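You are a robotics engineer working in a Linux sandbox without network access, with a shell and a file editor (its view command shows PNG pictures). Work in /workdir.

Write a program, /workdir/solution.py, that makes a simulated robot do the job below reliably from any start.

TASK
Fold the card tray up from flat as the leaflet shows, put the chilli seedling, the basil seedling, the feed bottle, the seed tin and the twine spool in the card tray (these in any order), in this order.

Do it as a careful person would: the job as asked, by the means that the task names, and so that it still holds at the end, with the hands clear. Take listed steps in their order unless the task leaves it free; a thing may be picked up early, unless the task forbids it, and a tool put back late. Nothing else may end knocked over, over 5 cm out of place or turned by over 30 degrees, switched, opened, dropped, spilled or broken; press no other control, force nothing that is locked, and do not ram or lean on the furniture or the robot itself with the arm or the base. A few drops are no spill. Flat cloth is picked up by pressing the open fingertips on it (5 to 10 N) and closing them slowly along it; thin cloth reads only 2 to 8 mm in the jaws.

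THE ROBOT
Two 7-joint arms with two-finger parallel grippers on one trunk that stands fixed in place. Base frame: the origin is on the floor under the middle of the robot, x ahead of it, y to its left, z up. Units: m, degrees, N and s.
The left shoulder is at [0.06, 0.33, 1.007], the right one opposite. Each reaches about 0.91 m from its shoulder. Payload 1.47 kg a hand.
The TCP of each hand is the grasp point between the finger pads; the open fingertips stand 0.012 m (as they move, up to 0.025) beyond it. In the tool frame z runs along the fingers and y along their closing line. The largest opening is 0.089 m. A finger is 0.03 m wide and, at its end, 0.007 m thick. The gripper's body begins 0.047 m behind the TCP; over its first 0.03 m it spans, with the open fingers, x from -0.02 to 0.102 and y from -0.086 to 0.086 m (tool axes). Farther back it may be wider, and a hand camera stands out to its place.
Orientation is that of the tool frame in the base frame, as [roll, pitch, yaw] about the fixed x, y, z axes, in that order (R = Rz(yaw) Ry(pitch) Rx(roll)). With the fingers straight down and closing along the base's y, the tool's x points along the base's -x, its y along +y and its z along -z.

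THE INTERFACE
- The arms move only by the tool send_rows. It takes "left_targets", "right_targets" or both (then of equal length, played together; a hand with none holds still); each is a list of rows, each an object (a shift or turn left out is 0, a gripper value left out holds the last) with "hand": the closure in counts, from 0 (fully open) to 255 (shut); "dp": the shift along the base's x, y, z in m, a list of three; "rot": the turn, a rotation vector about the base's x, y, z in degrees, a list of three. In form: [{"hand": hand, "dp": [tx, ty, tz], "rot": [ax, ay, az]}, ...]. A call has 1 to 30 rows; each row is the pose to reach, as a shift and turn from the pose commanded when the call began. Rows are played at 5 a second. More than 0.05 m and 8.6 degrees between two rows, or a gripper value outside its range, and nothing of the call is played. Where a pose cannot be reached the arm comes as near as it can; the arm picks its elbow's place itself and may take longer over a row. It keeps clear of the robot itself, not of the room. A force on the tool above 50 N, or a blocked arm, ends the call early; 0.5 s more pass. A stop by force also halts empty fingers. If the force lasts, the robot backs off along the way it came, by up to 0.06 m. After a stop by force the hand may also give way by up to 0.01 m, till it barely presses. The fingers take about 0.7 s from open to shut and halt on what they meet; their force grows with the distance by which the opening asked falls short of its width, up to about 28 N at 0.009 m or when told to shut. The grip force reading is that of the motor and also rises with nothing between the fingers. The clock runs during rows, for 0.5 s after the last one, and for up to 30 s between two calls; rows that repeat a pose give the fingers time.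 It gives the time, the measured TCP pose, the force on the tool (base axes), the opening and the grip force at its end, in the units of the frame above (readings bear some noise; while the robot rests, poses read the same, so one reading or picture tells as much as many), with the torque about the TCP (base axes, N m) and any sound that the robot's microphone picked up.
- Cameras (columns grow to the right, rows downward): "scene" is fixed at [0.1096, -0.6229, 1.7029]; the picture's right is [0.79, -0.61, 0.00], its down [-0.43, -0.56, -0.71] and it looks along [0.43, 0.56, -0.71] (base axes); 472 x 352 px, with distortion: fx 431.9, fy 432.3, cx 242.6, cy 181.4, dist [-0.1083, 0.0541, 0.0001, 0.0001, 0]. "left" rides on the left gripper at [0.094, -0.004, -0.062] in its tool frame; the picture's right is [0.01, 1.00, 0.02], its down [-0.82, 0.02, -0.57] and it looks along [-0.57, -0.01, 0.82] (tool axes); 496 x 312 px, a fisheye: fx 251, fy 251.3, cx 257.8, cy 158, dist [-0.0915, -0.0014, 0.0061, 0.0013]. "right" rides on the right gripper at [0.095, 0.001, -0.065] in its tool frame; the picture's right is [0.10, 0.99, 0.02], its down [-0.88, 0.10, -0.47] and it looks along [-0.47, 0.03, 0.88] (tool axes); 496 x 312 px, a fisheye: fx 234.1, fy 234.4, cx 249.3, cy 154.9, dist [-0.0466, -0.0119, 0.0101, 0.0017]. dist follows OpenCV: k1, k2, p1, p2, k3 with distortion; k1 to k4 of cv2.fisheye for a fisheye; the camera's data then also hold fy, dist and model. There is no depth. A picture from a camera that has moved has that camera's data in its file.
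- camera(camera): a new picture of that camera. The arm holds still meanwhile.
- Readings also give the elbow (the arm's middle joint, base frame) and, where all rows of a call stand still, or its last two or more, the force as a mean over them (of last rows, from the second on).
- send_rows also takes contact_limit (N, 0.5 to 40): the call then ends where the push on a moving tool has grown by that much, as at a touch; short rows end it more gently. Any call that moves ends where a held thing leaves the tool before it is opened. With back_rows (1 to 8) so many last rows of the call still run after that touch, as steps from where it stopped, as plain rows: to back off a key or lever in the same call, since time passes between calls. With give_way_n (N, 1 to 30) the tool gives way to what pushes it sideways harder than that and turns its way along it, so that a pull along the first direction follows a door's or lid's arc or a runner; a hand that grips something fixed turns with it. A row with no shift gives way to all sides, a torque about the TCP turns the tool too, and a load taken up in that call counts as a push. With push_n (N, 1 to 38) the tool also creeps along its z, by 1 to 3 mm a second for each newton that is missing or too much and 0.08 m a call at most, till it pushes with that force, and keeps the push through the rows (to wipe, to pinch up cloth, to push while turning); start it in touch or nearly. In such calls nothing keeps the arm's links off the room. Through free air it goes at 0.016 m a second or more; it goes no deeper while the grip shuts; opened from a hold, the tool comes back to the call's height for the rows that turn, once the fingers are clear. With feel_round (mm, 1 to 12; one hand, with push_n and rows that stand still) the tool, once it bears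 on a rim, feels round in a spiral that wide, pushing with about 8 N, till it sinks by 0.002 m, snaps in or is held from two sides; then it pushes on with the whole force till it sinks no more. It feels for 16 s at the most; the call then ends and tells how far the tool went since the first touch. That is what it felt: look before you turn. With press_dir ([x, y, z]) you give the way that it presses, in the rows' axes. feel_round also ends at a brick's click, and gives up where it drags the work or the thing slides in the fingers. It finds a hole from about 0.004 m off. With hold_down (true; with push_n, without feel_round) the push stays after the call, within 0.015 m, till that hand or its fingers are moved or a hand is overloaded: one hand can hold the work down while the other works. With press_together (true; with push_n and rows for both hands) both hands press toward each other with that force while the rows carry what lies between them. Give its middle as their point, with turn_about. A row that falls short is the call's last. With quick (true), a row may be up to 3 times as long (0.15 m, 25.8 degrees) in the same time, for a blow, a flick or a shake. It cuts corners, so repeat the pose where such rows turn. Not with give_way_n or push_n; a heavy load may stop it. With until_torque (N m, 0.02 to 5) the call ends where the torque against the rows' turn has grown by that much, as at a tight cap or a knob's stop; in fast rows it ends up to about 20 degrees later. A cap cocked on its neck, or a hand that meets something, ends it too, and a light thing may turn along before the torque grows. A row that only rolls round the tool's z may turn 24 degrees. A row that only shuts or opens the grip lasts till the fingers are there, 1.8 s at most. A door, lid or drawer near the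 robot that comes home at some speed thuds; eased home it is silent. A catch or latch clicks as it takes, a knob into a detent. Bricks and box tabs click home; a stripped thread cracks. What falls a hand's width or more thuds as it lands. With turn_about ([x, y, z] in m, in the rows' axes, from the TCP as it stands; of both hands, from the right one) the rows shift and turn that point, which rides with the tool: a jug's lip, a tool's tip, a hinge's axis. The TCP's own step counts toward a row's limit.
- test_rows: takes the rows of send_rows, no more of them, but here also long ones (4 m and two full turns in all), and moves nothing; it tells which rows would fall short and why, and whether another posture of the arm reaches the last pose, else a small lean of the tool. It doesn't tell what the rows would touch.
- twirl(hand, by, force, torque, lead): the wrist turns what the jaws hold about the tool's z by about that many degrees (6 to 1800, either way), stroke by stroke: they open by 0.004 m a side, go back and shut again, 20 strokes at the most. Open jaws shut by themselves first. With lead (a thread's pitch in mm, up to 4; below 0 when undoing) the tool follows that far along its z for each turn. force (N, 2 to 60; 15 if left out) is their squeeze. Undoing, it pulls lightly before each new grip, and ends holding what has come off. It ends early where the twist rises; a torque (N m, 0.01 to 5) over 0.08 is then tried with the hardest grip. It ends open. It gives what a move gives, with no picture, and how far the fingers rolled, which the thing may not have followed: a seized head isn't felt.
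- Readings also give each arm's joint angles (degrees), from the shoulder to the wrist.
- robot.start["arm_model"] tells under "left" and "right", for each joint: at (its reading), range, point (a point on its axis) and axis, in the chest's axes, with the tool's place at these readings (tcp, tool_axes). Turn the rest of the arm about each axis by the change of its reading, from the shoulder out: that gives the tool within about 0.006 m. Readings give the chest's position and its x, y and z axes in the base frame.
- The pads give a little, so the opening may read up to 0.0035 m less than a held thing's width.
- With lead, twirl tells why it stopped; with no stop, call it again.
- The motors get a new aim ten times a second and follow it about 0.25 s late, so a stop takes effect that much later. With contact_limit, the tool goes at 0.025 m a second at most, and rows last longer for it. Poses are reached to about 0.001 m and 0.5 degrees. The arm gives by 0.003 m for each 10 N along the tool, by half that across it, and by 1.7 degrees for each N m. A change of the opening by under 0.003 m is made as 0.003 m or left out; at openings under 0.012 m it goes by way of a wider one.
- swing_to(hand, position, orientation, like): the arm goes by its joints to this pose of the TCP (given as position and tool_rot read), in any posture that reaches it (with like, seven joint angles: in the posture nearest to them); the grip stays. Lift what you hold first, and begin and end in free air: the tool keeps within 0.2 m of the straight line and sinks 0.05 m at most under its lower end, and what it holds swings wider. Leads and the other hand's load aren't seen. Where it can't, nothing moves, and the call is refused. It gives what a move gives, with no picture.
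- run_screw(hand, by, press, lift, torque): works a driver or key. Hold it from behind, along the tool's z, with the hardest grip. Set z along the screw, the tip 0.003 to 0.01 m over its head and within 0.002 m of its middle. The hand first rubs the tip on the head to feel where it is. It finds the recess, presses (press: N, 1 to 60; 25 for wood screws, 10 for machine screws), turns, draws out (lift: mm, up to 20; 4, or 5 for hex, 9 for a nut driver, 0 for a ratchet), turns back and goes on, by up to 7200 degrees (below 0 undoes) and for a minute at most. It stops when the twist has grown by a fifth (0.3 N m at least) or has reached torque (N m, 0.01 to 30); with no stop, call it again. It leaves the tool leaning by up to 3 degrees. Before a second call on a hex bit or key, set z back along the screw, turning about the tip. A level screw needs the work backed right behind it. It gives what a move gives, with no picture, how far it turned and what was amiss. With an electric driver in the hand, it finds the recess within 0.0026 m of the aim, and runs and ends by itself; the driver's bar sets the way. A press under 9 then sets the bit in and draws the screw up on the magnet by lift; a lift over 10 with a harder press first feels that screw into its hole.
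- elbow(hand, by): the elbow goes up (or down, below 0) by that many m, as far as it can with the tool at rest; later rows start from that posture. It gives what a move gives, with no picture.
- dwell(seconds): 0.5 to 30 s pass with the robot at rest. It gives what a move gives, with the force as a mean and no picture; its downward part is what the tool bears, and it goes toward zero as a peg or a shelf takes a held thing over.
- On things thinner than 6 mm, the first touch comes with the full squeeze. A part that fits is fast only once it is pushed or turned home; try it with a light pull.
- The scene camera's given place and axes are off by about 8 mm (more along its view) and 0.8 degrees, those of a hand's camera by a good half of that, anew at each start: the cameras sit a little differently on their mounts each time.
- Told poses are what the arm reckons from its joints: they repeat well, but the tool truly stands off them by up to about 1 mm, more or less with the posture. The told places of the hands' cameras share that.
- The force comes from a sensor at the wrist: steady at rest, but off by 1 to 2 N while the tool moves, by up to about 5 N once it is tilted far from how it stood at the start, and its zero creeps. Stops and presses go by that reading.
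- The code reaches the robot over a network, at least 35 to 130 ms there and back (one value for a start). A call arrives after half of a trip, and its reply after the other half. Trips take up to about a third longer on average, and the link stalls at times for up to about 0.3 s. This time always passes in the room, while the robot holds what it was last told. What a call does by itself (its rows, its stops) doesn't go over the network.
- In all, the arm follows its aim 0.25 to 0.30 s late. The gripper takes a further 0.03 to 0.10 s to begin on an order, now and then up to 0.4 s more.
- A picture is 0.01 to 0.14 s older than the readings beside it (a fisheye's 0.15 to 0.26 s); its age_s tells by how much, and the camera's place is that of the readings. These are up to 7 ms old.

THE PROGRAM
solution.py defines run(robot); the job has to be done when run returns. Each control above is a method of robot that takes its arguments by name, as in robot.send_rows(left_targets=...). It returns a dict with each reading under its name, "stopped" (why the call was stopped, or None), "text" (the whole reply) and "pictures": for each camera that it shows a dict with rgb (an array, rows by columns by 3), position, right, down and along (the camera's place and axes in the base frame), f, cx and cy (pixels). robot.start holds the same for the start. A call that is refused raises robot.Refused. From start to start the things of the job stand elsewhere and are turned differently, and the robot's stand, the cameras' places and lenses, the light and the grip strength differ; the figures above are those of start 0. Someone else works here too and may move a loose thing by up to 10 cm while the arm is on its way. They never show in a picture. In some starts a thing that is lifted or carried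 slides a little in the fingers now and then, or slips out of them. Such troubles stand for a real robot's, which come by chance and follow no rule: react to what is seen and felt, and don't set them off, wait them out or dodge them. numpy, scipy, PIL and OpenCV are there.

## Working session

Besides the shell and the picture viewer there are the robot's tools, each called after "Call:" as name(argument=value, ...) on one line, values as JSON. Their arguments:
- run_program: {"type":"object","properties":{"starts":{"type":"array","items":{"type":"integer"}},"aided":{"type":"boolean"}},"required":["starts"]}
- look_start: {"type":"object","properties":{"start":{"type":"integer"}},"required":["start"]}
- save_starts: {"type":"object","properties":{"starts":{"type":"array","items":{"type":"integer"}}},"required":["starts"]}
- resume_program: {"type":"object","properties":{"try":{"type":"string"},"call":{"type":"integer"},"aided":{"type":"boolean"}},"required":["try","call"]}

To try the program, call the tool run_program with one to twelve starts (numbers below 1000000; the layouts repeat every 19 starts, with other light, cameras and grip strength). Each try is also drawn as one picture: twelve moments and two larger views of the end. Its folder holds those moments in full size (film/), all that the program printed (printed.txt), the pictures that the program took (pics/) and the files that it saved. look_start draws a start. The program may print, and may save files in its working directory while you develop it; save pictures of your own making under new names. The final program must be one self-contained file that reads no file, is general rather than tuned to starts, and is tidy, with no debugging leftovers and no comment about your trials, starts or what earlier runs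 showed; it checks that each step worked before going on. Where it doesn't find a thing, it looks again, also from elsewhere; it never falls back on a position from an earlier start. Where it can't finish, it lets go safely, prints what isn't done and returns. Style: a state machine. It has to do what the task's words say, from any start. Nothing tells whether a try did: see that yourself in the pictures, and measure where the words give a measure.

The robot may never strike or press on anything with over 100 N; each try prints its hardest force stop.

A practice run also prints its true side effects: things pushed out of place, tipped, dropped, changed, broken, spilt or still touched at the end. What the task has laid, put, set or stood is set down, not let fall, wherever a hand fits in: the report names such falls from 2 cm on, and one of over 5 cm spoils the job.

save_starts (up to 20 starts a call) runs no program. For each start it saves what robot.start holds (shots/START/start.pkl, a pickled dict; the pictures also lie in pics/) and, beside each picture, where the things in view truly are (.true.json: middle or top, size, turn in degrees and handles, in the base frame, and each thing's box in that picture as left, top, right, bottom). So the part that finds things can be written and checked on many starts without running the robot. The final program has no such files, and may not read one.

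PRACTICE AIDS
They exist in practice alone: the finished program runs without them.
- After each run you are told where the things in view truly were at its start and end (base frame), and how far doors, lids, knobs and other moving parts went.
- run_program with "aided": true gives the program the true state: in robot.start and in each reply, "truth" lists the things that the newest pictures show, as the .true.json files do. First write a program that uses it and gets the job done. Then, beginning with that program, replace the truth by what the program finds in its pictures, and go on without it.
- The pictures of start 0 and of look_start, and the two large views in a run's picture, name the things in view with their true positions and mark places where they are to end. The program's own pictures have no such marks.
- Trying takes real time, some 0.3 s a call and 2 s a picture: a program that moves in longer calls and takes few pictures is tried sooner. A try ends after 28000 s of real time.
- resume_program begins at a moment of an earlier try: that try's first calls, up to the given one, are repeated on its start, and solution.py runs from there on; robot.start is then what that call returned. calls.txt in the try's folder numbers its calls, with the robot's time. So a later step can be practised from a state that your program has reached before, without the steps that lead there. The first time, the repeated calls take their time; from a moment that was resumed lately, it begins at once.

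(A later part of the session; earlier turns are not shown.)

```bash
cd /workdir && cat src/60_pack.py src/70_job.py
```

```text
# ---------------------------------------------------------------- packing

class Packer:
    """Moves the things with the right hand."""

    def __init__(self, rig, eyes, tray):
        self.arm, self.eyes, self.tray = rig.right, eyes, tray

    @staticmethod
    def orientation(azimuth):
        """The wrist leans a little away from the camera, which lifts the camera and lengthens the reach."""
        rot = upright(azimuth)
        return leaning(rot, -rot[:, 0], 12)

    def obstacles(self, things):
        """The things and the tray's walls as upright posts: x, y, top and radius."""
        tray = self.tray
        w, l, h = tray.measures()
        corners = np.array([(-w, -l + 0.008), (w, -l + 0.008), (w, l - 0.008), (-w, l - 0.008)])
        rim = np.linspace(corners, np.roll(corners, -1, 0), 25).reshape(-1, 2)
        return np.array([[*tray.at(x, y, h + CARD), 0.002] for x, y in rim]
                        + [[*(t.top + (t.kind.height - t.kind.top) * Z), t.kind.width / 2] for t in things])

    @staticmethod
    def room(tip, azimuth, width, posts):
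        """The least gap between the posts and the hand's fingers, knuckles, links and camera."""
        x, y, depth = ((posts[:, :3] - tip) @ upright(azimuth)).T
        gaps = []
        for back, front, side, bottom in ((-0.023, 0.015, width / 2 + 0.011, 0), (-0.034, 0.012, width / 2 + 0.026, 0.036),
                                          (-0.04, 0.007, width / 2 + 0.05, 0.06), (0, 0.11, 0.05, 0.074)):
            level = np.hypot(x - x.clip(back, front), y - y.clip(-side, side)) - posts[:, 3]
            gaps.append(np.maximum(level, bottom + depth).min())
        return min(gaps)

    def best_pose(self, tip, width, azimuths, others):
        """The gap that the roomiest reachable azimuth leaves round the hand, and that azimuth."""
        posts = self.obstacles(others)
        ranked = sorted(((min(self.room(tip, a, width, posts), 0.015) - abs(a) * 1e-5, a) for a in azimuths), reverse=True)
        for gap, azimuth in ranked:
            if all(self.arm.model.reaches(tip + up * Z, self.orientation(azimuth), 0.005) for up in (0, 0.11)):
                return gap, azimuth
        return -1.0, 0.0

    def grip_point(self, thing):
        base = np.clip(thing.top[2] - thing.kind.top, self.tray["z"], self.tray["z"] + BOARD)
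        return np.r_[thing.top[:2], base + thing.kind.grip_height]

    def grasp(self, thing, things):
        return self.best_pose(self.grip_point(thing), thing.kind.width + 0.016, range(-90, 91, 10),
                              [other for other in things if other is not thing])

    def carrying_height(self, kind):
        return self.tray["z"] + 0.105 + kind.grip_height

    def has_hold(self):
        return self.arm.read("finger_force") > 0.8 and self.arm.read("width") > 0.022

    def release(self, kind):
        self.arm.go(width=kind.width + 0.011, step=0.005)
        self.arm.go(np.r_[self.arm.aimed_tip()[:2], self.tray["z"] + 0.12], step=0.015)

    def pick(self, thing, things):
        """Check from just above that the thing is still there, close on it gently and lift it."""
        arm, kind = self.arm, thing.kind
        gap, azimuth = self.grasp(thing, things)
        if gap < -0.004:
            raise Trouble(f"there is no way to grip the {kind.name}")
        hover = np.r_[thing.top[:2], self.tray["z"] + 0.108]
        arm.travel(hover, self.orientation(azimuth), kind.width + 0.016, hover[2] + 0.02)
        thing = find_again(self.eyes.snap(arm), thing)
        if thing is None:
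            raise Trouble(f"the {kind.name} is no longer where it was")
        arm.go(np.r_[thing.top[:2], hover[2] - 0.005])
        if arm.go(self.grip_point(thing), step=0.005, contact_limit=3):
            raise Trouble(f"the fingers met something on their way down to the {kind.name}")
        arm.go(width=kind.width + 0.003, step=0.005)
        while arm.read("finger_force") < kind.grip and arm.opening > 0.024:
            arm.follow([(None, None, arm.opening - 0.0034), (None, None, None)])
        if self.has_hold() and not arm.shift(0.02 * Z, step=0.005):
            arm.go(np.r_[arm.aimed_tip()[:2], self.carrying_height(kind)], step=0.015)
        if not self.has_hold():
            self.release(kind)
            raise Trouble(f"the {kind.name} is not in the jaws")

    def free_place(self, kind, things):
        """Where and how to set a thing down: toward a corner of the tray, or in its middle once those are taken."""
        tray = self.tray
        w, l, _ = tray.measures()
        corners = [(side * (w - 0.033), end * (l - 0.057)) for side in BOTH for end in BOTH]
        for places in (corners, [(0, 0)], itertools.product(np.linspace(0.03 - w, w - 0.03, 5), np.linspace(0.04 - l, l - 0.04, 9))):
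            tips = [tray.at(x, y, CARD + kind.grip_height) for x, y in places]
            options = [(*self.best_pose(tip, kind.width + 0.011, tray["yaw"] + np.arange(-75, 91, 15), things), tip)
                       for tip in tips if all(apart(tip, thing.top) > 0.043 for thing in things)]
            gap, azimuth, tip = max(options, key=lambda option: option[0], default=(-1.0, 0.0, None))
            if gap > 0:
                return tip, self.orientation(azimuth)
        raise Trouble(f"there is no room in the tray for the {kind.name}")

    def set_down(self, kind, tip, rot):
        """Carry the held thing over a place, lower it until it stands, and let go."""
        arm = self.arm
        for point, step in ((np.r_[tip[:2], self.carrying_height(kind)], 0.02), (tip + 0.02 * Z, 0.01)):
            stopped = arm.go(point, rot, step=step)
            if not self.has_hold():
                self.release(kind)
                raise Trouble(f"the {kind.name} slipped out of the jaws")
            if stopped:
                raise Trouble(f"the arm stopped with the {kind.name} in hand")
        for _ in range(3):
            before = arm.tip()[2]
            arm.go(tip - 0.006 * Z, step=0.002, contact_limit=1.5)
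            if not tip[2] + 0.004 < arm.tip()[2] < before - 0.002:
                break
        arm.relax()
        self.release(kind)


# ---------------------------------------------------------------- the state machine

# Working places for the tray's middle: how far behind the mat's front edge, and how far from the nearest thing.
WALLS_PLACE, RIGHT_END_PLACE, PACKING_PLACE = (0.14, 0.28), (0.14, 0.355), (0.1, 0.195)


class State(enum.Enum):
    FIND_BLANK = "finding the blank"
    MEASURE = "measuring the blank"
    FIND_TRAY = "finding the tray again"
    FIND_THINGS = "finding the things"
    SLIDE = "sliding the tray into reach"
    SWIVEL = "turning the tray square"
    HOLD = "holding the tray down"
    LIFT_WALL = "lifting a long wall"
    CREASE_WALL = "creasing a long wall"
    FOLD_EAR = "folding an ear in"
    SQUARE_WALL = "setting a long wall upright"
    LIFT_FLAP = "lifting an inner wall"
    RAISE_END = "raising an end wall"
    ROLL_END = "rolling an inner wall in"
    LOCK_END = "pressing the tabs home"
    PICK = "picking a thing up"
    PUT = "putting a thing in the tray"
    DONE = "done"


def end_shapes(end, outers, bends):
    """Crease angles of an end, from its outer wall's angle and the whole bend of the two creases beyond."""
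    return [{("outer", end): outer, ("top", end): min(bend, 10 + bend / 2, 88), ("inner", end): bend - min(bend, 10 + bend / 2, 88)}
            for outer in outers for bend in bends]


class Job:
    """Each state is a method that does one step, looks at what came of it and returns the next state with its arguments."""

    def __init__(self, robot):
        self.rig, self.tray = Rig(robot), Tray(table=0.74)
        self.eyes, self.folder = Eyes(self.rig), Folder(self.rig, self.tray)
        self.packer = Packer(self.rig, self.eyes, self.tray)
        self.mat_edge, self.mat_yaw, self.nearest_thing = None, 0.0, 0.0
        self.things, self.locked, self.in_hand = [], set(), None
        self.visits = collections.Counter()

    def run(self, step=(State.FIND_BLANK,)):
        while step[0] is not State.DONE and self.visits[step] < 6:
            self.visits[step] += 1
            try:
                step = getattr(self, step[0].name.lower())(*step[1:])
            except (Trouble, self.rig.robot.Refused) as trouble:
                print(f"While {step[0].value}: {trouble}")
                step = self.recover(step)
        self.finish(step[0])

    def recover(self, step):
        """Get the hands out of the way and choose the state that looks afresh."""
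        if self.in_hand and self.packer.has_hold():
            return step
        self.in_hand = None
        self.hands_clear()
        if step[0] in (State.FIND_BLANK, State.MEASURE):
            return (State.FIND_BLANK,)
        if step[0] in (State.FIND_THINGS, State.PICK, State.PUT):
            return State.FIND_THINGS, len(self.packed())
        return (State.FIND_TRAY,)

    def hands_clear(self):
        for arm in (self.rig.left, self.rig.right):
            if arm.read("width") > arm.opening + 0.0015:
                arm.go(width=arm.read("width") + 0.02)
        for arm in sorted((self.rig.left, self.rig.right), key=lambda arm: arm.force()[2]):
            self.folder.stand_back(arm.end)

    def finish(self, state):
        if self.in_hand and self.packer.has_hold():
            with contextlib.suppress(Trouble):
                self.packer.set_down(*self.in_hand)
        self.hands_clear()
        if state is State.DONE:
            print("The tray is folded and all five things stand in it.")
            return
        print(f"Gave up while {state.value}.")
        if len(self.locked) < 2:
            print("Not done: the tray is not fully folded.")
        for kind in KINDS:
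            missing = kind.count - sum(thing.kind is kind for thing in self.packed())
            if missing:
                print(f"Not done: {missing} x {kind.name} not seen standing in the tray.")

    # ---- what comes next

    def next_fold(self):
        """The first step of the leaflet that the tray still lacks."""
        tray = self.tray
        for side in BOTH:
            if max(tray["ear", side, end] for end in BOTH) < 45 and tray["wall", side] < 66:
                return State.LIFT_WALL if tray["wall", side] < 24 else State.CREASE_WALL, side
        for end, side in itertools.product((1, -1), BOTH):
            if tray["ear", side, end] < 70:
                return State.FOLD_EAR, side, end
        end = 1 if -1 in self.locked else -1
        for side in BOTH:
            if tray["wall", side] < 86 and tray["outer", end] < 20 and self.visits[State.SQUARE_WALL, side, end] < 2:
                return State.SQUARE_WALL, side, end
        if tray["outer", end] >= 20:
            return State.ROLL_END, end
        return State.LIFT_FLAP if tray["top", end] < 10 else State.RAISE_END, end

    def next_step(self):
        """The next fold or pick, or first what it needs: the tray in the right place and a hand holding it."""
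        if len(self.locked) == 2:
            return self.misplaced(PACKING_PLACE) or (State.FIND_THINGS, 0)
        step = self.next_fold()
        walls = step[0] in (State.LIFT_WALL, State.CREASE_WALL)
        holder, side = (-1, step[1]) if walls else (-step[-1], 0)
        place = WALLS_PLACE if walls or step[0] is State.FOLD_EAR or holder < 0 else RIGHT_END_PLACE
        return self.misplaced(place) or (step if self.folder.holds(holder, side) else (State.HOLD, holder, side, place))

    def way_to(self, place):
        """The shift that brings the right hand's hold on the tray to where it belongs at a working place."""
        depth, gap = place
        ahead, left, _ = turn(Z, self.mat_yaw).T
        goal = self.mat_edge + depth * ahead + (self.nearest_thing + gap) * left
        goal += ahead * np.clip(0.43 - goal[0], 0, 0.035)
        return (goal - self.folder.hold_place() * left - self.tray.at(0, -self.folder.hold_place())) * [1, 1, 0]

    def misplaced(self, place):
        if np.linalg.norm(self.way_to(place)) > 0.014 + 0.003 * self.visits[State.SLIDE, place]:
            return State.SLIDE, place
        if abs(self.tray["yaw"] - self.mat_yaw) > (5 if self.tray["wall", -1] < 10 else 12) + self.visits[State.SWIVEL,]:
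            return (State.SWIVEL,)
        return None

    def packed(self):
        w, l, _ = self.tray.measures()
        return [thing for thing in self.things if (np.abs(self.tray.local(thing.top)[:2]) < [w, l]).all()]

    # ---- looking

    def observe(self, end, azimuth, offset=0.12):
        """Look at the tray from over one end, and bring its place and the creases there up to date."""
        tray, before = self.tray, dict(self.tray.values)
        choices = [[{("wall", side): a} for a in range(0, 121, 3)] for side in BOTH]
        if end not in self.locked:
            choices.append(end_shapes(end, range(0, 91, 10), (0, 6, 11, 16, 22, 30, 45, *range(60, 181, 20))))
            choices += [[{("ear", side, end): a} for a in range(-60, 151, 5)]
                        for side in BOTH if tray["outer", end] < 20 and tray["wall", side] > 60]
        for retry, (azimuth, height) in enumerate(((azimuth, 0.18), (20, 0.25), (70, 0.3))):
            view = self.eyes.look(self.rig.arm(end), tray.at(0, end * offset), self.mat_yaw + end * azimuth, height)
            if retry or not offset:
                search_tray(view, tray, 0.14, range(-30, 31, 5))
            for reaches in ((10, 5), (4, 3)):
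                fit_tray([view], tray, PLACE, reaches=reaches)
                for shapes in choices:
                    choose_shape([view], tray, shapes)
            if fit_tray([view], tray, PLACE, reaches=(4, 3)) > 0.7:
                return
            tray.values.update(before)
        raise Trouble("the tray does not look as it should")

    def find_blank(self):
        tray, left = self.tray, self.rig.left
        if self.visits[State.FIND_BLANK,] == 1:
            left.swing(np.array([0.45, 0.28, 1.04]), upright(90))
            self.rig.right.swing(np.array([0.42, -0.25, 1.0]), upright(-90))
        for x, y, azimuth in ((0.45, 0.22, 90), (0.55, 0.2, 0), (0.45, 0.05, 60), (0.45, 0.38, 30)):
            tray.values.update(Tray(tray["z"]).values, x=x + 0.05, y=y)
            view = self.eyes.look(left, np.array([x, y, tray["z"]]), azimuth, 0.3)
            if (search_tray(view, tray, 0.3, range(-84, 91, 6), (0.95, 1.05)) > 0.25
                    and fit_tray([view], tray, PLACE + SIZE, [view.mount], (14, 8, 4, 3)) > 0.7):
                return (State.MEASURE,)
            view.mount[:] = 0
        raise Trouble("the blank is not to be seen")

    def measure(self):
        """Feel the table's height, then fit the blank's size and both cameras' mounts to views from all round."""
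        tray, views = self.tray, []
        tray["z"] = self.folder.land(self.rig.left, tray.at(), upright(45), tolerance=0.025)
        for end in (1, -1):
            self.folder.stand_back(-end)
            looks = [(0.1, -80, 0.2), (0.08, 0, 0.15), (0.1, 90, 0.18)] + [(-0.03, 90, 0.3), (0, 0, 0.28)] * (end > 0)
            views += [self.eyes.look(self.rig.arm(end), tray.at() + end * y * Y, end * azimuth, height)
                      for y, azimuth, height in looks]
        if fit_tray(views, tray, PLACE + SIZE, list(self.eyes.mounts.values()), (18, 12, 8, 4, 3)) < 0.85:
            raise Trouble("the views of the blank do not agree")
        self.mat_edge, self.mat_yaw = find_mat(views[3:5], tray)
        return State.FIND_THINGS, None

    def find_tray(self):
        for end in (1, -1):
            self.observe(end, 0, offset=0.06)
            self.folder.stand_back(end)
        return self.next_step()

    def find_things(self, count):
        """Look for the things beside the mat and, once some count of them is packed, in the tray."""
        ahead, left, _ = turn(Z, self.mat_yaw).T
        self.folder.stand_back(1)
        beside, self.things = self.mat_edge + 0.18 * ahead - 0.28 * left, []
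        for centre in [self.tray.at()] * bool(count) + [beside + shift for shift in (0, 0.12 * left, -0.12 * left, 0.12 * ahead)]:
            views = [self.eyes.look(self.rig.right, centre + x * ahead, self.mat_yaw + azimuth, 0.21)
                     for x, azimuth in ((0.05, -90), (0, 0), (-0.05, 90))]
            self.things = distinct(self.things + find_things(views, centre, 0.24))
            if len(self.things) == 5:
                break
        else:
            if not self.things or len(self.packed()) == len(self.things):
                raise Trouble("not all five things are to be seen")
        if len(self.locked) < 2:
            self.nearest_thing = max((thing.top - self.mat_edge) @ left for thing in self.things)
            return self.next_step()
        return (State.DONE,) if len(self.packed()) == 5 else (State.PICK, len(self.packed()))

    # ---- laying the tray out

    def slide(self, place):
        self.folder.stand_back(-1)
        self.folder.slide(self.way_to(place))
        self.observe(1, 20, offset=0)
        return self.next_step()

    def swivel(self):
        self.folder.stand_back(1)
        self.folder.swivel(self.mat_yaw - self.tray["yaw"])
        self.folder.stand_back(-1)
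        self.observe(1, 20, offset=0)
        return self.next_step()

    def hold(self, end, side, _place):
        if abs(self.tray.local(self.rig.arm(-end).tip())[1]) < 0.1:
            self.folder.stand_back(-end)
        self.folder.hold(end, side)
        self.observe(-end, 90)
        return self.next_step()

    # ---- folding

    def lift_wall(self, side):
        self.folder.lift_wall(side, 13 + self.visits[State.LIFT_WALL, side])
        self.tray["wall", side] = 36
        self.observe(1, 90)
        return self.next_step()

    def crease_wall(self, side):
        self.folder.crease_wall(side, 160, 5 * self.visits[State.CREASE_WALL, side])
        self.tray.values.update({("wall", side): 81, ("ear", side, -1): -35, ("ear", side, 1): -35})
        self.observe(1, 90)
        return self.next_step()

    def fold_ear(self, side, end):
        self.folder.crease_ear(side, end, self.visits[State.FOLD_EAR, side, end])
        self.tray["ear", side, end] = 90
        self.observe(end, 90)
        return self.next_step()

    def square_wall(self, side, end):
        self.folder.square_wall(side, end)
        self.tray["wall", side] = 90
        self.observe(end, 0, offset=0.14)
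        return self.next_step()

    def lift_flap(self, end):
        self.folder.lift_flap(end, 9 + self.visits[State.LIFT_FLAP, end])
        self.tray["top", end] = 15
        self.observe(end, 0, offset=0.14)
        return self.next_step()

    def raise_end(self, end):
        self.folder.raise_end(end)
        self.tray["outer", end] = 40
        self.observe(end, 0, offset=0.14)
        return self.next_step()

    def roll_end(self, end):
        self.rig.clicks = 0
        if self.folder.roll_end(end) < 0.013:
            self.tray.values.update(end_shapes(end, [90], [180])[0])
            return State.LOCK_END, end
        self.observe(end, 0, offset=0.14)
        return self.next_step()

    def lock_end(self, end):
        self.folder.lock_end(end)
        self.observe(end, 0, offset=0.14)
        if self.tray["outer", end] > 80 and self.tray["inner", end] > 70 and self.rig.clicks:
            self.locked.add(end)
        return self.next_step()

    # ---- packing

    def pick(self, count):
        waiting = [thing for thing in self.things if all(thing is not other for other in self.packed())]
        thing = max(waiting, key=lambda thing: min(self.packer.grasp(thing, self.things)[0], 0.008) - 0.004 * (thing.kind is BOTTLE))
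        self.packer.pick(thing, self.things)
        self.in_hand = thing.kind, self.packer.grip_point(thing), self.rig.right.aim[1]
        return State.PUT, count

    def put(self, count):
        kind = self.in_hand[0]
        self.packer.set_down(kind, *self.packer.free_place(kind, self.packed()))
        self.in_hand = None
        return State.FIND_THINGS, count + 1


def run(robot):
    Job(robot).run()
```

```bash
cd /workdir && cat src/30_view.py src/35_things.py src/40_eyes.py
```

```text
# ---------------------------------------------------------------- pictures

CARD_WARMTH = 0.5  # by how much log(red / blue) of the card exceeds that of the grey table
MAP_STEP = 0.004


def box(xs, ys, zs):
    return np.array([[x, y, z] for x in xs for y in ys for z in zs])


def hand_boxes(width):
    """The two fingers, the gripper with its camera and the wrist, as boxes in the tool frame."""
    tip, parts = tip_length(width), []
    for side in BOTH:
        parts.append(box((-0.016, 0.016), side * (width / 2 + np.array([-0.001, 0.012])), (tip - 0.045, tip + 0.001)))
        parts.append(box((-0.021, 0.021), side * (width / 2 + np.array([-0.004, 0.04])), (-0.09, tip - 0.04)))
    return parts + [box((-0.045, 0.045), (-0.06, 0.06), (-0.33, -0.047)), box((0, 0.125), (-0.05, 0.05), (-0.11, -0.047))]


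class View:
    """A picture of a hand's camera. The mount holds that camera's shift (m) and turn (rad) on its bracket."""

    def __init__(self, picture, mount):
        self.picture, self.mount = picture, mount
        self.rgb = picture["rgb"].astype(np.float32)
        self.logs = np.log(cv2.GaussianBlur(self.rgb, (0, 0), 0.7) + 6)
        self.shape = self.rgb.shape[:2]
        rows, columns = np.indices(self.shape)
        self.clear = (np.hypot(columns - picture["cx"], rows - picture["cy"]) < 0.47 * self.shape[1]).astype(np.uint8)
        self.clear[:2] = self.clear[-2:] = 0
        self.exposure = math.log(self.rgb[self.clear > 0].mean() + 6)

    def eye(self):
        return self.picture["position"] + self.mount[:3] @ self.axes()

    def axes(self):
        return np.array([self.picture[name] for name in ("right", "down", "along")])

    def project(self, points):
        """Column and row of points in the base frame."""
        c, k = self.picture, self.picture["dist"]
        seen = (points - self.eye()) @ self.axes().T
        seen = seen + np.cross(self.mount[3:], seen)
        off = np.hypot(seen[..., 0], seen[..., 1]) + 1e-9
        angle = np.minimum(np.arctan2(off, seen[..., 2]), 1.5)
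        if c.get("model") == "fisheye":
            radius = angle * np.polyval([*k[::-1], 1], angle ** 2)
        else:
            radius = np.minimum(np.tan(angle), 1.3)
            radius = radius * np.polyval([k[4], k[1], k[0], 1], radius ** 2)
        return seen[..., :2] * (radius / off)[..., None] * [c["f"], c["fy"]] + [c["cx"], c["cy"]]

    def draw(self, shapes):
        """The pixels that some flat outlines cover."""
        return np.minimum(self.paint(shapes), 1)

    def paint(self, shapes):
        """For each pixel, the number of the last outline that covers it."""
        numbers = np.zeros(self.shape, np.uint8)
        for number, corners in enumerate(shapes, 1):
            points = np.concatenate(np.linspace(corners, np.roll(corners, -1, 0), 6, endpoint=False, axis=1))
            cv2.fillPoly(numbers, [np.round(self.project(points) * 16).astype(np.int32)], number, shift=4)
        return numbers

    def hide(self, corners):
        """Leave out the pixels behind a box."""
        if ((corners - self.eye()) @ self.axes()[2]).max() > 0:
            hull = cv2.convexHull(np.round(self.project(corners)).astype(np.int32))
            cv2.fillConvexPoly(self.clear, hull, 0)
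            cv2.polylines(self.clear, [hull], True, 0, 12)

    def card_warmth(self, tray):
        """The warmth that the card has in this picture."""
        covered = (self.draw(tray.faces(self.eye())) & self.clear) > 0
        warmth = self.logs[..., 0] - self.logs[..., 2]
        return np.percentile(warmth[covered], 55) if covered.sum() > 300 else CARD_WARMTH


def sample(image, pixels):
    pixels = pixels.astype(np.float32)
    return cv2.remap(image.astype(np.float32, copy=False), pixels[..., 0], pixels[..., 1], cv2.INTER_LINEAR)


def level_grid(centre, reach, step):
    """Points of a level square: rows along x, columns along y."""
    offsets = np.arange(-round(reach / step), round(reach / step) + 1) * step
    return centre + offsets[:, None, None] * X + offsets[None, :, None] * Y


def search_tray(view, tray, reach, turns, scales=(1.0,)):
    """Move the tray to where its outline suits the warm colours in a view best; gives the match, up to 1."""
    half = round(0.3 / MAP_STEP)
    grid = level_grid(tray.at(), reach + half * MAP_STEP, MAP_STEP)
    pixels, eye = view.project(grid), view.eye()
    clear = (sample(view.clear, pixels) > 0.99).astype(np.float32)
    logs = sample(view.logs, pixels)
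    if clear.sum() < 1000:
        return 0.0
    logs -= np.median(logs[clear > 0], axis=0)
    warm = (logs[..., 0] - logs[..., 2] + 0.5 * np.minimum(logs[..., 1] + 0.3, 0)).clip(-0.6, 0.6) * clear
    start, best = dict(tray.values), (0.0, {})

    def summed(image, template):
        return cv2.matchTemplate(image, template, cv2.TM_CCORR)

    for by, scale in itertools.product(turns, scales):
        trial = {"yaw": start["yaw"] + by, **{key: start[key] * scale for key in SIZE}}
        tray.values.update(trial)
        inside = np.zeros((2 * half + 1, 2 * half + 1), np.float32)
        for face in tray.faces(eye):
            cast = eye + (face - eye) * ((tray["z"] - eye[2]) / (face[:, 2] - eye[2]))[:, None] - tray.at()
            cv2.fillPoly(inside, [np.round(cast[:, 1::-1] / MAP_STEP + half).astype(np.int32)], 1)
        around = cv2.dilate(inside, np.ones((11, 11))) - inside
        inside -= 0.9 * cv2.erode(inside, np.ones((11, 11)))
        n_in, n_out = summed(clear, inside) + 1, summed(clear, around) + 1
        mean_in, mean_out = summed(warm, inside) / n_in, summed(warm, around) / n_out
        spread = np.sqrt(np.maximum(summed(warm ** 2, inside) / n_in - mean_in ** 2, 0))
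        match = (mean_in - mean_out - spread) / CARD_WARMTH * np.minimum(1, np.minimum(n_in, n_out) / (0.35 * around.sum()))
        row, column = np.unravel_index(match.argmax(), match.shape)
        if match[row, column] > best[0]:
            best = match[row, column], dict(zip("xy", grid[row + half, column + half]), **trial)
    tray.values.update({**start, **best[1]})
    return best[0]


def find_edges(view, tray, reach):
    """Where the card ends near the tray's outline, within some pixels.

    Gives the outline's points (as weights on the faces' corners), their normals in the picture,
    the pixels found, and how many points were looked at.
    """
    faces = tray.faces(view.eye())
    corners, mask = np.concatenate(faces), view.draw(faces)
    pairs = [(first + i, first + (i + 1) % len(face))
             for first, face in zip(np.cumsum([0] + [len(f) for f in faces]), faces) for i in range(len(face))]
    weights, tangents, one = [], [], np.eye(len(corners))
    for i, j in pairs:
        length = np.linalg.norm(corners[j] - corners[i])
        for part in np.arange(0.005, length - 0.004, 0.004) / length:
            weights.append(one[i] * (1 - part) + one[j] * part)
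            tangents.append((corners[j] - corners[i]) * 0.001 / length)
    weights = np.array(weights)
    pixels = view.project(weights @ corners)
    normals = (view.project(weights @ corners + tangents) - pixels)[:, ::-1] * [1, -1]
    normals /= np.linalg.norm(normals, axis=1, keepdims=True) + 1e-9

    def across(image, offsets):
        return sample(image, pixels[:, None] + normals[:, None] * np.array(offsets)[:, None])

    normals *= np.where(across(mask, [2.5]) > 0.5, -1, 1)
    offsets = np.arange(-reach - 3, reach + 3.1, 0.5)
    looked = ((across(mask, [2.5, 4, 6]).max(1) < 0.1) & (across(mask, [-2, -4]).min(1) > 0.9)
              & (across(view.clear, offsets).min(1) > 0.99))
    warmth = view.card_warmth(tray)
    colours = across(view.rgb, offsets)
    card = colours[..., 0] - math.exp(warmth - CARD_WARMTH) * colours[..., 2]
    fall = -ndimage.gaussian_filter1d(card, 2, axis=1, order=1)
    k, rows = fall[:, 6:-6].argmax(1) + 6, np.arange(len(fall))
    before, peak, after = (fall[rows, k + d] for d in (-1, 0, 1))
    found = offsets[k] + 0.25 * (after - before) / np.maximum(2 * peak - before - after, 1e-3)
    logs = np.log(colours + 6)
    inner, outer = ((logs[..., 0] - logs[..., 2] - warmth)[rows, k + d] for d in (-6, 6))
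    good = looked & (peak >= np.maximum(before, after)) & (inner > -0.25) & (inner - outer > 0.18)
    return weights[good], normals[good], (pixels + normals * found[:, None])[good], looked.sum()


def fit_tray(views, tray, free, mounts=(), reaches=(10, 5, 3)):
    """Fit some of the tray's values, and cameras' mounts, to its outline; gives the share of it that fits."""
    spreads = np.array([0.02 if key in ("x", "y", "z") + SIZE else 10.0 for key in free]
                       + ([0.004] * 3 + [0.008] * 3) * len(mounts))
    expected = np.r_[[tray[key] for key in free], np.zeros(6 * len(mounts))]
    guess = (np.concatenate([[tray[key] for key in free], *mounts]) - expected) / spreads

    def misses(scaled, edges):
        values = expected + scaled * spreads
        tray.values.update(zip(free, values))
        for mount, part in zip(mounts, values[len(free):].reshape(-1, 6)):
            mount[:] = part
        return np.concatenate([((view.project(weights @ np.concatenate(tray.faces(view.eye()))) - found) * normals).sum(1)
                               for view, (weights, normals, found, _) in zip(views, edges)])

    for reach in reaches:
        edges = [find_edges(view, tray, reach) for view in views]
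        for _ in range(2):
            miss = misses(guess, edges)
            jac = np.column_stack([(misses(guess + nudge, edges) - miss) * 1e3 for nudge in np.eye(len(guess)) / 1e3])
            move = np.zeros(len(guess))
            for width in (1, 0.5, 0.25, 0.2, 0.2):
                trust = jac.T / (1 + ((miss + jac @ move) / (width * reach)) ** 2)
                move = -np.linalg.solve(trust @ jac + 2 * np.eye(len(guess)), trust @ miss + 2 * guess)
            guess = guess + move
    return (np.abs(misses(guess, edges)) < 1.5).sum() / max(40, sum(found[3] for found in edges))


def choose_shape(views, tray, shapes):
    """Give the tray those of some sets of crease angles that suit the card's colour and edges best."""
    scores = np.zeros(len(shapes))
    for view in views:
        eye = view.eye()
        card = np.clip((view.logs[..., 0] - view.logs[..., 2] - view.card_warmth(tray)) / 0.15 + 1.5, -1, 1) * view.clear
        edges = []
        for order in ((0, 1), (1, 0)):
            slope = cv2.dilate((cv2.Sobel(view.logs, cv2.CV_32F, *order) ** 2).sum(2) / 64, np.ones((3, 3)))
            edges.append((slope / (slope + 0.04 ** 2) - 0.45) * view.clear)
        for i, shape in enumerate(shapes):
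            tray.values.update(shape)
            numbers = view.paint(sorted(tray.faces(eye), key=lambda face: (
                face[:, 2].max() > tray["z"] + 0.01, -np.linalg.norm(face.mean(0) - eye))))
            drawn = edges[0][1:][numbers[1:] != numbers[:-1]].sum() + edges[1][:, 1:][numbers[:, 1:] != numbers[:, :-1]].sum()
            scores[i] += card[numbers > 0].sum() + 8 * drawn
    tray.values.update(shapes[scores.argmax()])


def find_mat(views, tray):
    """The middle of the front edge of the green mat under the blank, and the mat's turn."""
    grid = level_grid(tray.at(), 0.42, MAP_STEP)
    green, seen, card = (np.zeros(grid.shape[:2]) for _ in range(3))
    for view in views:
        pixels, covered = view.project(grid), view.draw(tray.faces(view.eye()))
        tint = view.logs @ np.float32([-0.7, 1, -0.3])
        clear = sample(view.clear, pixels) > 0.99
        green += clear * (sample(tint, pixels) - np.median(tint[(covered & view.clear) > 0]))
        seen += clear
        card += sample(covered, pixels)
    green /= np.maximum(seen, 1)
    rim = ndimage.binary_dilation(card > 0.5, iterations=5) & (card < 0.5) & (seen > 0)
    patches, _ = ndimage.label(ndimage.binary_opening(green > np.percentile(green[rim], 80) - 0.08, np.ones((4, 4))))
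    points = grid[np.isin(patches, patches[rim]) & (patches > 0)]
    if not 0.02 < len(points) * MAP_STEP ** 2 < 0.2:
        raise Trouble("the mat is not to be seen")
    yaw = (cv2.minAreaRect(points[:, :2].astype(np.float32))[2] + 45) % 90 - 45
    local = points @ turn(Z, yaw)
    return turn(Z, yaw) @ [local[:, 0].min(), (local[:, 1].min() + local[:, 1].max()) / 2, tray["z"]], yaw


# ---------------------------------------------------------------- the things

BOARD = 0.008
FINE_STEP = 0.00125
TINTS = np.float32([[1 / 3, 1, -0.5], [1 / 3, 0, 1], [1 / 3, -1, -0.5]])
# Each kind's round top (height, radius, radius of a hole, colour as brightness, warmth and greenness), how many
# there are, their whole height and width, the squeeze that they need and the fingertips' height over their foot.
Kind = collections.namedtuple("Kind", "name top radius hole colour count height width grip grip_height")
TIN = Kind("seed tin", 0.041, 0.0195, 0, (0.57, 0.0, 0.0), 1, 0.044, 0.040, 8.0, 0.018)
BOTTLE = Kind("feed bottle", 0.077, 0.0103, 0, (0.1, -0.12, 0.42), 1, 0.08, 0.035, 8.0, 0.026)
SEEDLING = Kind("seedling", 0.035, 0.018, 0, (-0.55, 0.35, 0.1), 2, 0.08, 0.038, 2.3, 0.012)
SPOOL = Kind("twine spool", 0.049, 0.0175, 0.0053, (0.0, 0.34, 0.0), 1, 0.052, 0.038, 8.0, 0.02)
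KINDS = (TIN, BOTTLE, SEEDLING, SPOOL)
Thing = collections.namedtuple("Thing", "kind top radius match")


def top_matches(views, kind, grid, radii):
    """For each radius, how well each point of a level grid suits the middle of a thing's top."""
    edges, coloured = 0, 0
    for view in views:
        pixels = view.project(grid)
        logs, share = sample(view.logs, pixels), (sample(view.clear, pixels) > 0.99) / len(views)
        slope = (cv2.Sobel(logs, cv2.CV_32F, 0, 1) + 1j * cv2.Sobel(logs, cv2.CV_32F, 1, 0)) / 8
        edge = (slope ** 2).sum(2) / ((np.abs(slope) ** 2).sum(2) + 0.03 ** 2)
        edges = edges + share * np.array([edge, edge ** 2 / (np.abs(edge) + 1e-6)])
        unlike = ((logs - view.exposure) @ TINTS - kind.colour) / [0.35, 0.22, 0.2]
        coloured = coloured + share * np.exp(-0.5 * (unlike ** 2).sum(2))
    offsets = level_grid(np.zeros(3), 0.025, FINE_STEP) @ [1, 1j, 0]

    def roundness(radius):
        ring = np.maximum(0, 1 - np.abs(np.abs(offsets) - radius) / FINE_STEP)
        kernels = [ring / ring.sum() * np.exp(order * 1j * np.angle(offsets)) for order in (2, 4)]
        return sum(cv2.filter2D(part(edge), -1, part(kernel))
                   for edge, kernel in zip(edges, kernels) for part in (np.real, np.imag)) / 2

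    disc = np.abs(offsets) < 0.8 * kind.radius
    likeness = np.minimum(1, 2.5 * cv2.filter2D(coloured, -1, disc / disc.sum()))
    rims = np.array([roundness(radius) for radius in radii])
    return likeness * ((rims + roundness(kind.hole)) / 2 if kind.hole else rims)


def find_things(views, centre, reach):
    """The things that stand upright within reach of a place on the table."""
    grid, peaks = level_grid(centre, reach, FINE_STEP), []
    for kind in KINDS:
        heights, radii = np.arange(0.92 * kind.top, 1.1 * kind.top + BOARD, 0.003), kind.radius * np.linspace(0.9, 1.1, 5)
        matches = np.array([top_matches(views, kind, grid + z * Z, radii) for z in heights])
        best = matches.max((0, 1))
        for row, column in np.argwhere((best == ndimage.maximum_filter(best, 21)) & (best > 0.25)):
            z, r = np.unravel_index(matches[..., row, column].argmax(), matches.shape[:2])
            peaks.append(Thing(kind, grid[row, column] + heights[z] * Z, radii[r], best[row, column]))
    return distinct(peaks)


def distinct(candidates):
    """The best matches: no two at one place, and no more of a kind than there are."""
    things = []
    for candidate in sorted(candidates, key=lambda thing: -thing.match):
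        if (sum(thing.kind is candidate.kind for thing in things) < candidate.kind.count
                and all(apart(thing.top, candidate.top) > 0.028 for thing in things)):
            things.append(candidate)
    return things


def find_again(view, thing):
    """The thing as a close view shows it, or None where it no longer stands at its place."""
    grid = level_grid(thing.top, 0.06, FINE_STEP)
    matches = top_matches([view], thing.kind, grid, thing.radius * np.linspace(0.94, 1.06, 5)).max(0)
    matches[np.linalg.norm(grid - thing.top, axis=2) > 0.032] = 0
    best = np.unravel_index(matches.argmax(), matches.shape)
    if matches[best] > max(0.33, 0.6 * thing.match) and apart(grid[best], thing.top) < 0.008:
        return thing._replace(top=grid[best])
    return None


class Eyes:
    """Takes pictures with the hands' cameras."""

    def __init__(self, rig):
        self.rig = rig
        self.mounts = {hand: np.zeros(6) for hand in HANDS}

    def snap(self, arm):
        self.rig.call("dwell", seconds=0.5)
        view = View(self.rig.call("camera", camera=arm.hand)["pictures"][arm.hand], self.mounts[arm.hand])
        for each in (self.rig.left, self.rig.right):
            pos, rot = each.tcp()
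            for corners in hand_boxes(each.read("width"))[:4 if each is arm else None]:
                view.hide(pos + corners @ rot.T)
        return view

    def look(self, arm, target, azimuth, height):
        """A picture of a place, with the open fingers some height above it and clear of the line of sight."""
        rot = upright(azimuth)
        tip = target + height * Z + (0.4 * height - 0.06) * rot[:, 0]
        for _ in range(12):
            if arm.model.reaches(tip, rot):
                break
            tip = tip + 0.02 * unit((arm.model.shoulder - tip) * [1, 1, 0])
        arm.travel(tip, rot, OPEN, over=target[2] + 0.14)
        return self.snap(arm)
```

```bash
cd /workdir && cat dev/j.py dev/mk dev/lg dev/fl dev/sv dev/ed.py; dev/lg 033_start3 170; nproc
```

```text
ITEMS=('chilli seedling','basil seedling','feed bottle','seed tin','twine spool')
def truekey(k):
    S={-1:'front',1:'back'}; E={-1:'right',1:'left'}
    if k[0]=='wall': return 'card tray %s wall'%S[k[1]]
    if k[0]=='ear': return 'card tray %s %s ear'%(E[k[2]],S[k[1]])
    return 'card tray %s %s'%(E[k[1]],{'outer':'outer wall','top':'wall top','inner':'inner wall'}[k[0]])
_last={}
def summary(j,name):
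    t=j.tray; T=TR.get('card tray'); out=[]
    if name in('find_things','pick','put'):
        if name=='find_things':
            for th in j.things:
                e=min([apart(th.top,TR[n]['centre']) for n in ITEMS if n in TR and th.kind.name in n],default=0)
                out.append('%s%.2f%s'%(th.kind.name[-3:],th.match,'/e%.0f'%(e*1e3) if e>0.0025 else ''))
        if name=='pick' and j.in_hand: out.append('%s w%.4f %.1fN'%(j.in_hand[0].name,j.rig.right.read('width'),j.rig.right.read('finger_force')))
        return ' '.join(out)
    if T: out.append('e%.1f,%.1f,%.1f'%(*((t.at()[:2]-T['centre'][:2])*1e3),t['yaw']-T['yaw']-90))
    if name=='measure': out.append('LWh %s %s mat %s %.0f'%(np.array([t[k] for k in SIZE]),T and T['size'][:2],j.mat_edge,j.mat_yaw))
    if name in('slide','swivel'): out.append('at %s %.0f'%(t.at()[:2],t['yaw']))
    for k,a in t.values.items():
        if isinstance(k,tuple):
            tv=TR.get(truekey(k),{}).get('now'); p=_last.get(k,(0,0))
            if abs(a-p[0])>4 or (tv is not None and abs(tv-(p[1] or 0))>6):
                out.append('%s=%.0f%s'%(''.join(w[0] for w in truekey(k).split()[2:]),a,'' if tv is None or abs(tv-a)<5 else '(%.0f)'%tv)); _last[k]=(a,tv)
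    return ' '.join(out)+' s%.2f'%_share[0]
_share=[0]; _fit=fit_tray
def fit_tray(*a,**k):
    _share[0]=_fit(*a,**k); return _share[0]
def _wrap(name):
    f=getattr(Job,name)
    def g(self,*a):
        n0=NC[0]
        pickle.dump(dict(step=(name,a),tray={k:float(v) for k,v in self.tray.values.items()},mounts={k:v.tolist() for k,v in self.eyes.mounts.items()},
            mat=(None if self.mat_edge is None else self.mat_edge.tolist(),float(self.mat_yaw),float(self.nearest_thing)),locked=self.locked),open('j%03d.pkl'%n0,'wb'))
        try: return f(self,*a)
        finally: log('[%d] %.0fs %s%s %s'%(n0,self.rig.reply['clock'],name,str(a).replace(' ',''),summary(self,name)))
    setattr(Job,name,g)
for _s in State:
    if _s is not State.DONE: _wrap(_s.name.lower())
def run(robot):
    try:
        if 'SAVED' not in globals():
            _note(robot.start); return Job(robot).run()
        n,S=SAVED; g=devrig(robot,n); j=Job(robot)
        for a,b in((j.rig.left,g.left),(j.rig.right,g.right)): a.aim,a.crept=b.aim,b.crept
        j.tray.values.update(S['tray']); j.locked=S['locked']; j.mat_edge,j.mat_yaw,j.nearest_thing=np.array(S['mat'][0]),*S['mat'][1:]
        for h in HANDS: j.eyes.mounts[h][:]=S['mounts'][h]
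        if 'trial' in globals(): return trial(j)
        j.run((State[S['step'][0].upper()],*S['step'][1]))
    except Exception: log(traceback.format_exc())
#!/bin/bash
cd /workdir; cat src/[0-8]*.py dev/dbg.py "$@" > solution.py; python3 -m py_compile solution.py
#!/bin/bash
grep -v "stops so far: [0-9]*'\]" /workdir/runs/$1/log.txt | sed -E "s/; the commanded.*//; s/ z -?[0-9.]+ yaw/ yaw/; s/, 0\.7[0-9]*\] /] /" | cut -c1-${2:-190}
#!/bin/bash
# fl run from to : compact full log
awk -v a=$2 -v b=$3 '$1+0>=a && $1+0<=b && $2!="camera" && $2!="dwellx"' /workdir/runs/$1/full.txt | sed -E "s/send_rows //; s/'stops so far: [0-9]+',? ?//; s/; the commanded.*//; s/\[\]//; s/the force on the tool changed by as much as was asked/touch/; ${4:-s/q\[[^]]*\] //}" | cut -c1-200
#!/usr/bin/env python3
import sys,pickle
S=pickle.load(open('/workdir/runs/%s/j%03d.pkl'%(sys.argv[1],int(sys.argv[2])),'rb'))
open('/workdir/dev/saved.py','w').write('SAVED=%r\n'%((int(sys.argv[2]),S),)); print(S['step'])
def sub(f,a,b):
    f='/workdir/'+f; s=open(f).read(); assert s.count(a)==1,(f,a,s.count(a)); open(f,'w').write(s.replace(a,b))
def between(f,a,b,new):
    f='/workdir/'+f; s=open(f).read(); i=s.index(a); j=s.index(b,i+1) if b else len(s); open(f,'w').write(s[:i]+new+s[j:])
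[0] 13s find_blank() e-4.8,0.9,-0.1 s1.00
[5] 61s measure() e-1.0,-0.7,0.1 LWh [0.224  0.1317 0.0529] [0.223, 0.131] mat [0.264  0.1473 0.746 ] 0 s1.00
[33] 76s find_things(None,) tin0.95 tle0.78 ool0.64 ing0.54 ing0.54
[42] 101s slide((0.14,0.28),) e-1.3,-0.7,0.2 at [0.4607 0.2063] -44 lwt=88(0) liw=92(-0) s1.00
[52] 138s swivel() e-1.0,0.1,0.2 at [0.452  0.2131] -39 s1.00
  [75] left ['stopped in row 8 (right hand): the force on the tool passed its limit at 50 N (the readings are from after the stop)
[67] 172s swivel() e-1.2,-0.3,0.4 at [0.4468 0.2177] -36 low=10(0) s1.00
[79] 208s swivel() e-1.2,-0.5,0.4 at [0.4368 0.2235] -31 low=0 lwt=6(0) liw=0 s1.00
[94] 222s slide((0.14,0.28),) e-0.8,-1.2,0.6 at [0.4532 0.2178] -30 lwt=0 s1.00
[102] 259s swivel() e-1.3,-0.3,0.5 at [0.4267 0.2287] -12 s1.00
[117] 294s swivel() e-1.0,-0.8,0.1 at [0.415  0.2312] -5 s1.00
[132] 308s slide((0.14,0.28),) e-0.4,-1.2,0.2 at [0.4326 0.2238] -5 s1.00
[140] 326s hold(-1,-1,(0.14,0.28)) e-0.4,-1.0,0.1 s1.00
[147] 358s lift_wall(-1,) e-0.2,-0.3,0.3 fw=27 s0.99
[164] 381s crease_wall(-1,) e0.5,-0.6,0.3 fw=81 rfe=-35(-42) lfe=-40 s0.87
[172] 398s hold(-1,1,(0.14,0.28)) e-0.3,-1.6,0.1 s0.97
[179] 430s lift_wall(1,) e-0.2,-1.4,0.5 bw=30(37) s0.98
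[196] 451s crease_wall(1,) e-1.3,-1.4,0.4 bw=81 rbe=-35 lbe=-35 s0.89
[204] 468s hold(-1,0,(0.14,0.28)) e-1.6,-1.7,0.3 s0.93
[212] 483s fold_ear(-1,1) e-0.4,0.3,0.4 lfe=95 lbe=-40 s0.99
[219] 498s fold_ear(1,1) e-1.3,0.5,0.3 lbe=95 s0.98
[226] 521s hold(1,0,(0.14,0.28)) e-1.7,-0.4,0.6 rfe=-40 rbe=-40 s0.95
[235] 537s fold_ear(-1,-1) e-2.1,-1.4,1.1 fw=78 rfe=100 s0.96
[242] 553s fold_ear(1,-1) e-0.8,-1.8,0.8 rbe=95 s0.92
[249] 579s slide((0.14,0.355),) e-1.3,-0.7,-0.1 at [0.4377 0.2993] -6 s0.93
[261] 599s hold(1,0,(0.14,0.355)) e-1.2,-1.6,-0.1 s0.91
[268] 612s square_wall(-1,-1) e-0.7,-1.1,-0.3 fw=93 s0.96
[274] 628s square_wall(1,-1) e-1.2,-0.7,-0.1 bw=90 s0.98
[280] 658s lift_flap(-1,) e-1.0,-0.5,-0.3 rwt=11 s0.94
[297] 673s raise_end(-1,) e-1.1,-0.2,0.7 row=40(86) rwt=16 s0.88
  [308] right ['stopped in row 16 (right hand): the held thing left the tool
[304] 692s roll_end(-1,) e-1.1,-0.2,0.7 row=90 rwt=88(80) riw=92(99) rfe=100(90) s0.88
  [312] right ['heard: click, click', "stopped in row 8 (right hand): the force on the tool changed by as much as was asked
[310] 702s lock_end(-1,) e-1.2,-0.1,0.5 rwt=88 riw=92 s0.87
[318] 727s slide((0.14,0.28),) e-0.8,-1.4,0.9 at [0.4382 0.2226] -6 s0.92
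[329] 749s hold(-1,0,(0.14,0.28)) e-0.6,1.4,0.4 lfe=100(94) s0.96
[337] 783s lift_flap(1,) e0.5,-0.3,-0.1 lwt=16 lfe=95 s0.98
[354] 798s raise_end(1,) e0.3,-2.1,-0.1 low=40(86) s0.89
[361] 818s roll_end(1,) e0.3,-2.1,-0.1 low=90 lwt=88(77) liw=92(102) s0.89
  [369] left ['heard: click, click', "stopped in row 8 (left hand): the force on the tool changed by as much as was asked
[367] 827s lock_end(1,) e0.1,-0.7,0.2 lwt=88 liw=92 s0.95
[375] 853s slide((0.1,0.195),) e-0.0,-0.2,0.5 at [0.406  0.1378] -6 s0.99
[386] 869s find_things(0,) tin0.95 tle0.77 ool0.69 ing0.55 ing0.52
[396] 891s pick(0,) twine spool w0.0380 16.5N
[406] 904s put(0,) 
[411] 937s find_things(1,) tin0.95 tle0.78 ool0.70 ing0.60 ing0.50
[429] 960s pick(1,) seedling w0.0327 4.8N
[440] 973s put(1,) 
[445] 1008s find_things(2,) tin0.94 tle0.77 ool0.67 ing0.51 ing0.45
[463] 1030s pick(2,) seed tin w0.0399 19.1N
[473] 1043s put(2,) 
[478] 1076s find_things(3,) tin0.97 ool0.78 tle0.77 ing0.56 ing0.46
[496] 1090s pick(3,) 
While picking a thing up: the fingers met something on their way down to the seedling
[502] 1127s find_things(3,) tin0.97 tle0.79 ool0.69 ing0.52 ing0.44
[520] 1149s pick(3,) seedling w0.0346 2.9N
[530] 1149s put(3,) 
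While putting a thing in the tray: there is no room in the tray for the seedling
[530] 1149s put(3,) 
While putting a thing in the tray: there is no room in the tray for the seedling
[530] 1149s put(3,) 
While putting a thing in the tray: there is no room in the tray for the seedling
[530] 1149s put(3,) 
While putting a thing in the tray: there is no room in the tray for the seedling
[530] 1149s put(3,) 
While putting a thing in the tray: there is no room in the tray for the seedling
[530] 1149s put(3,) 
While putting a thing in the tray: there is no room in the tray for the seedling
Gave up while putting a thing in the tray.
Not done: 1 x feed bottle not seen standing in the tray.
Not done: 1 x seedling not seen standing in the tray.
2
```

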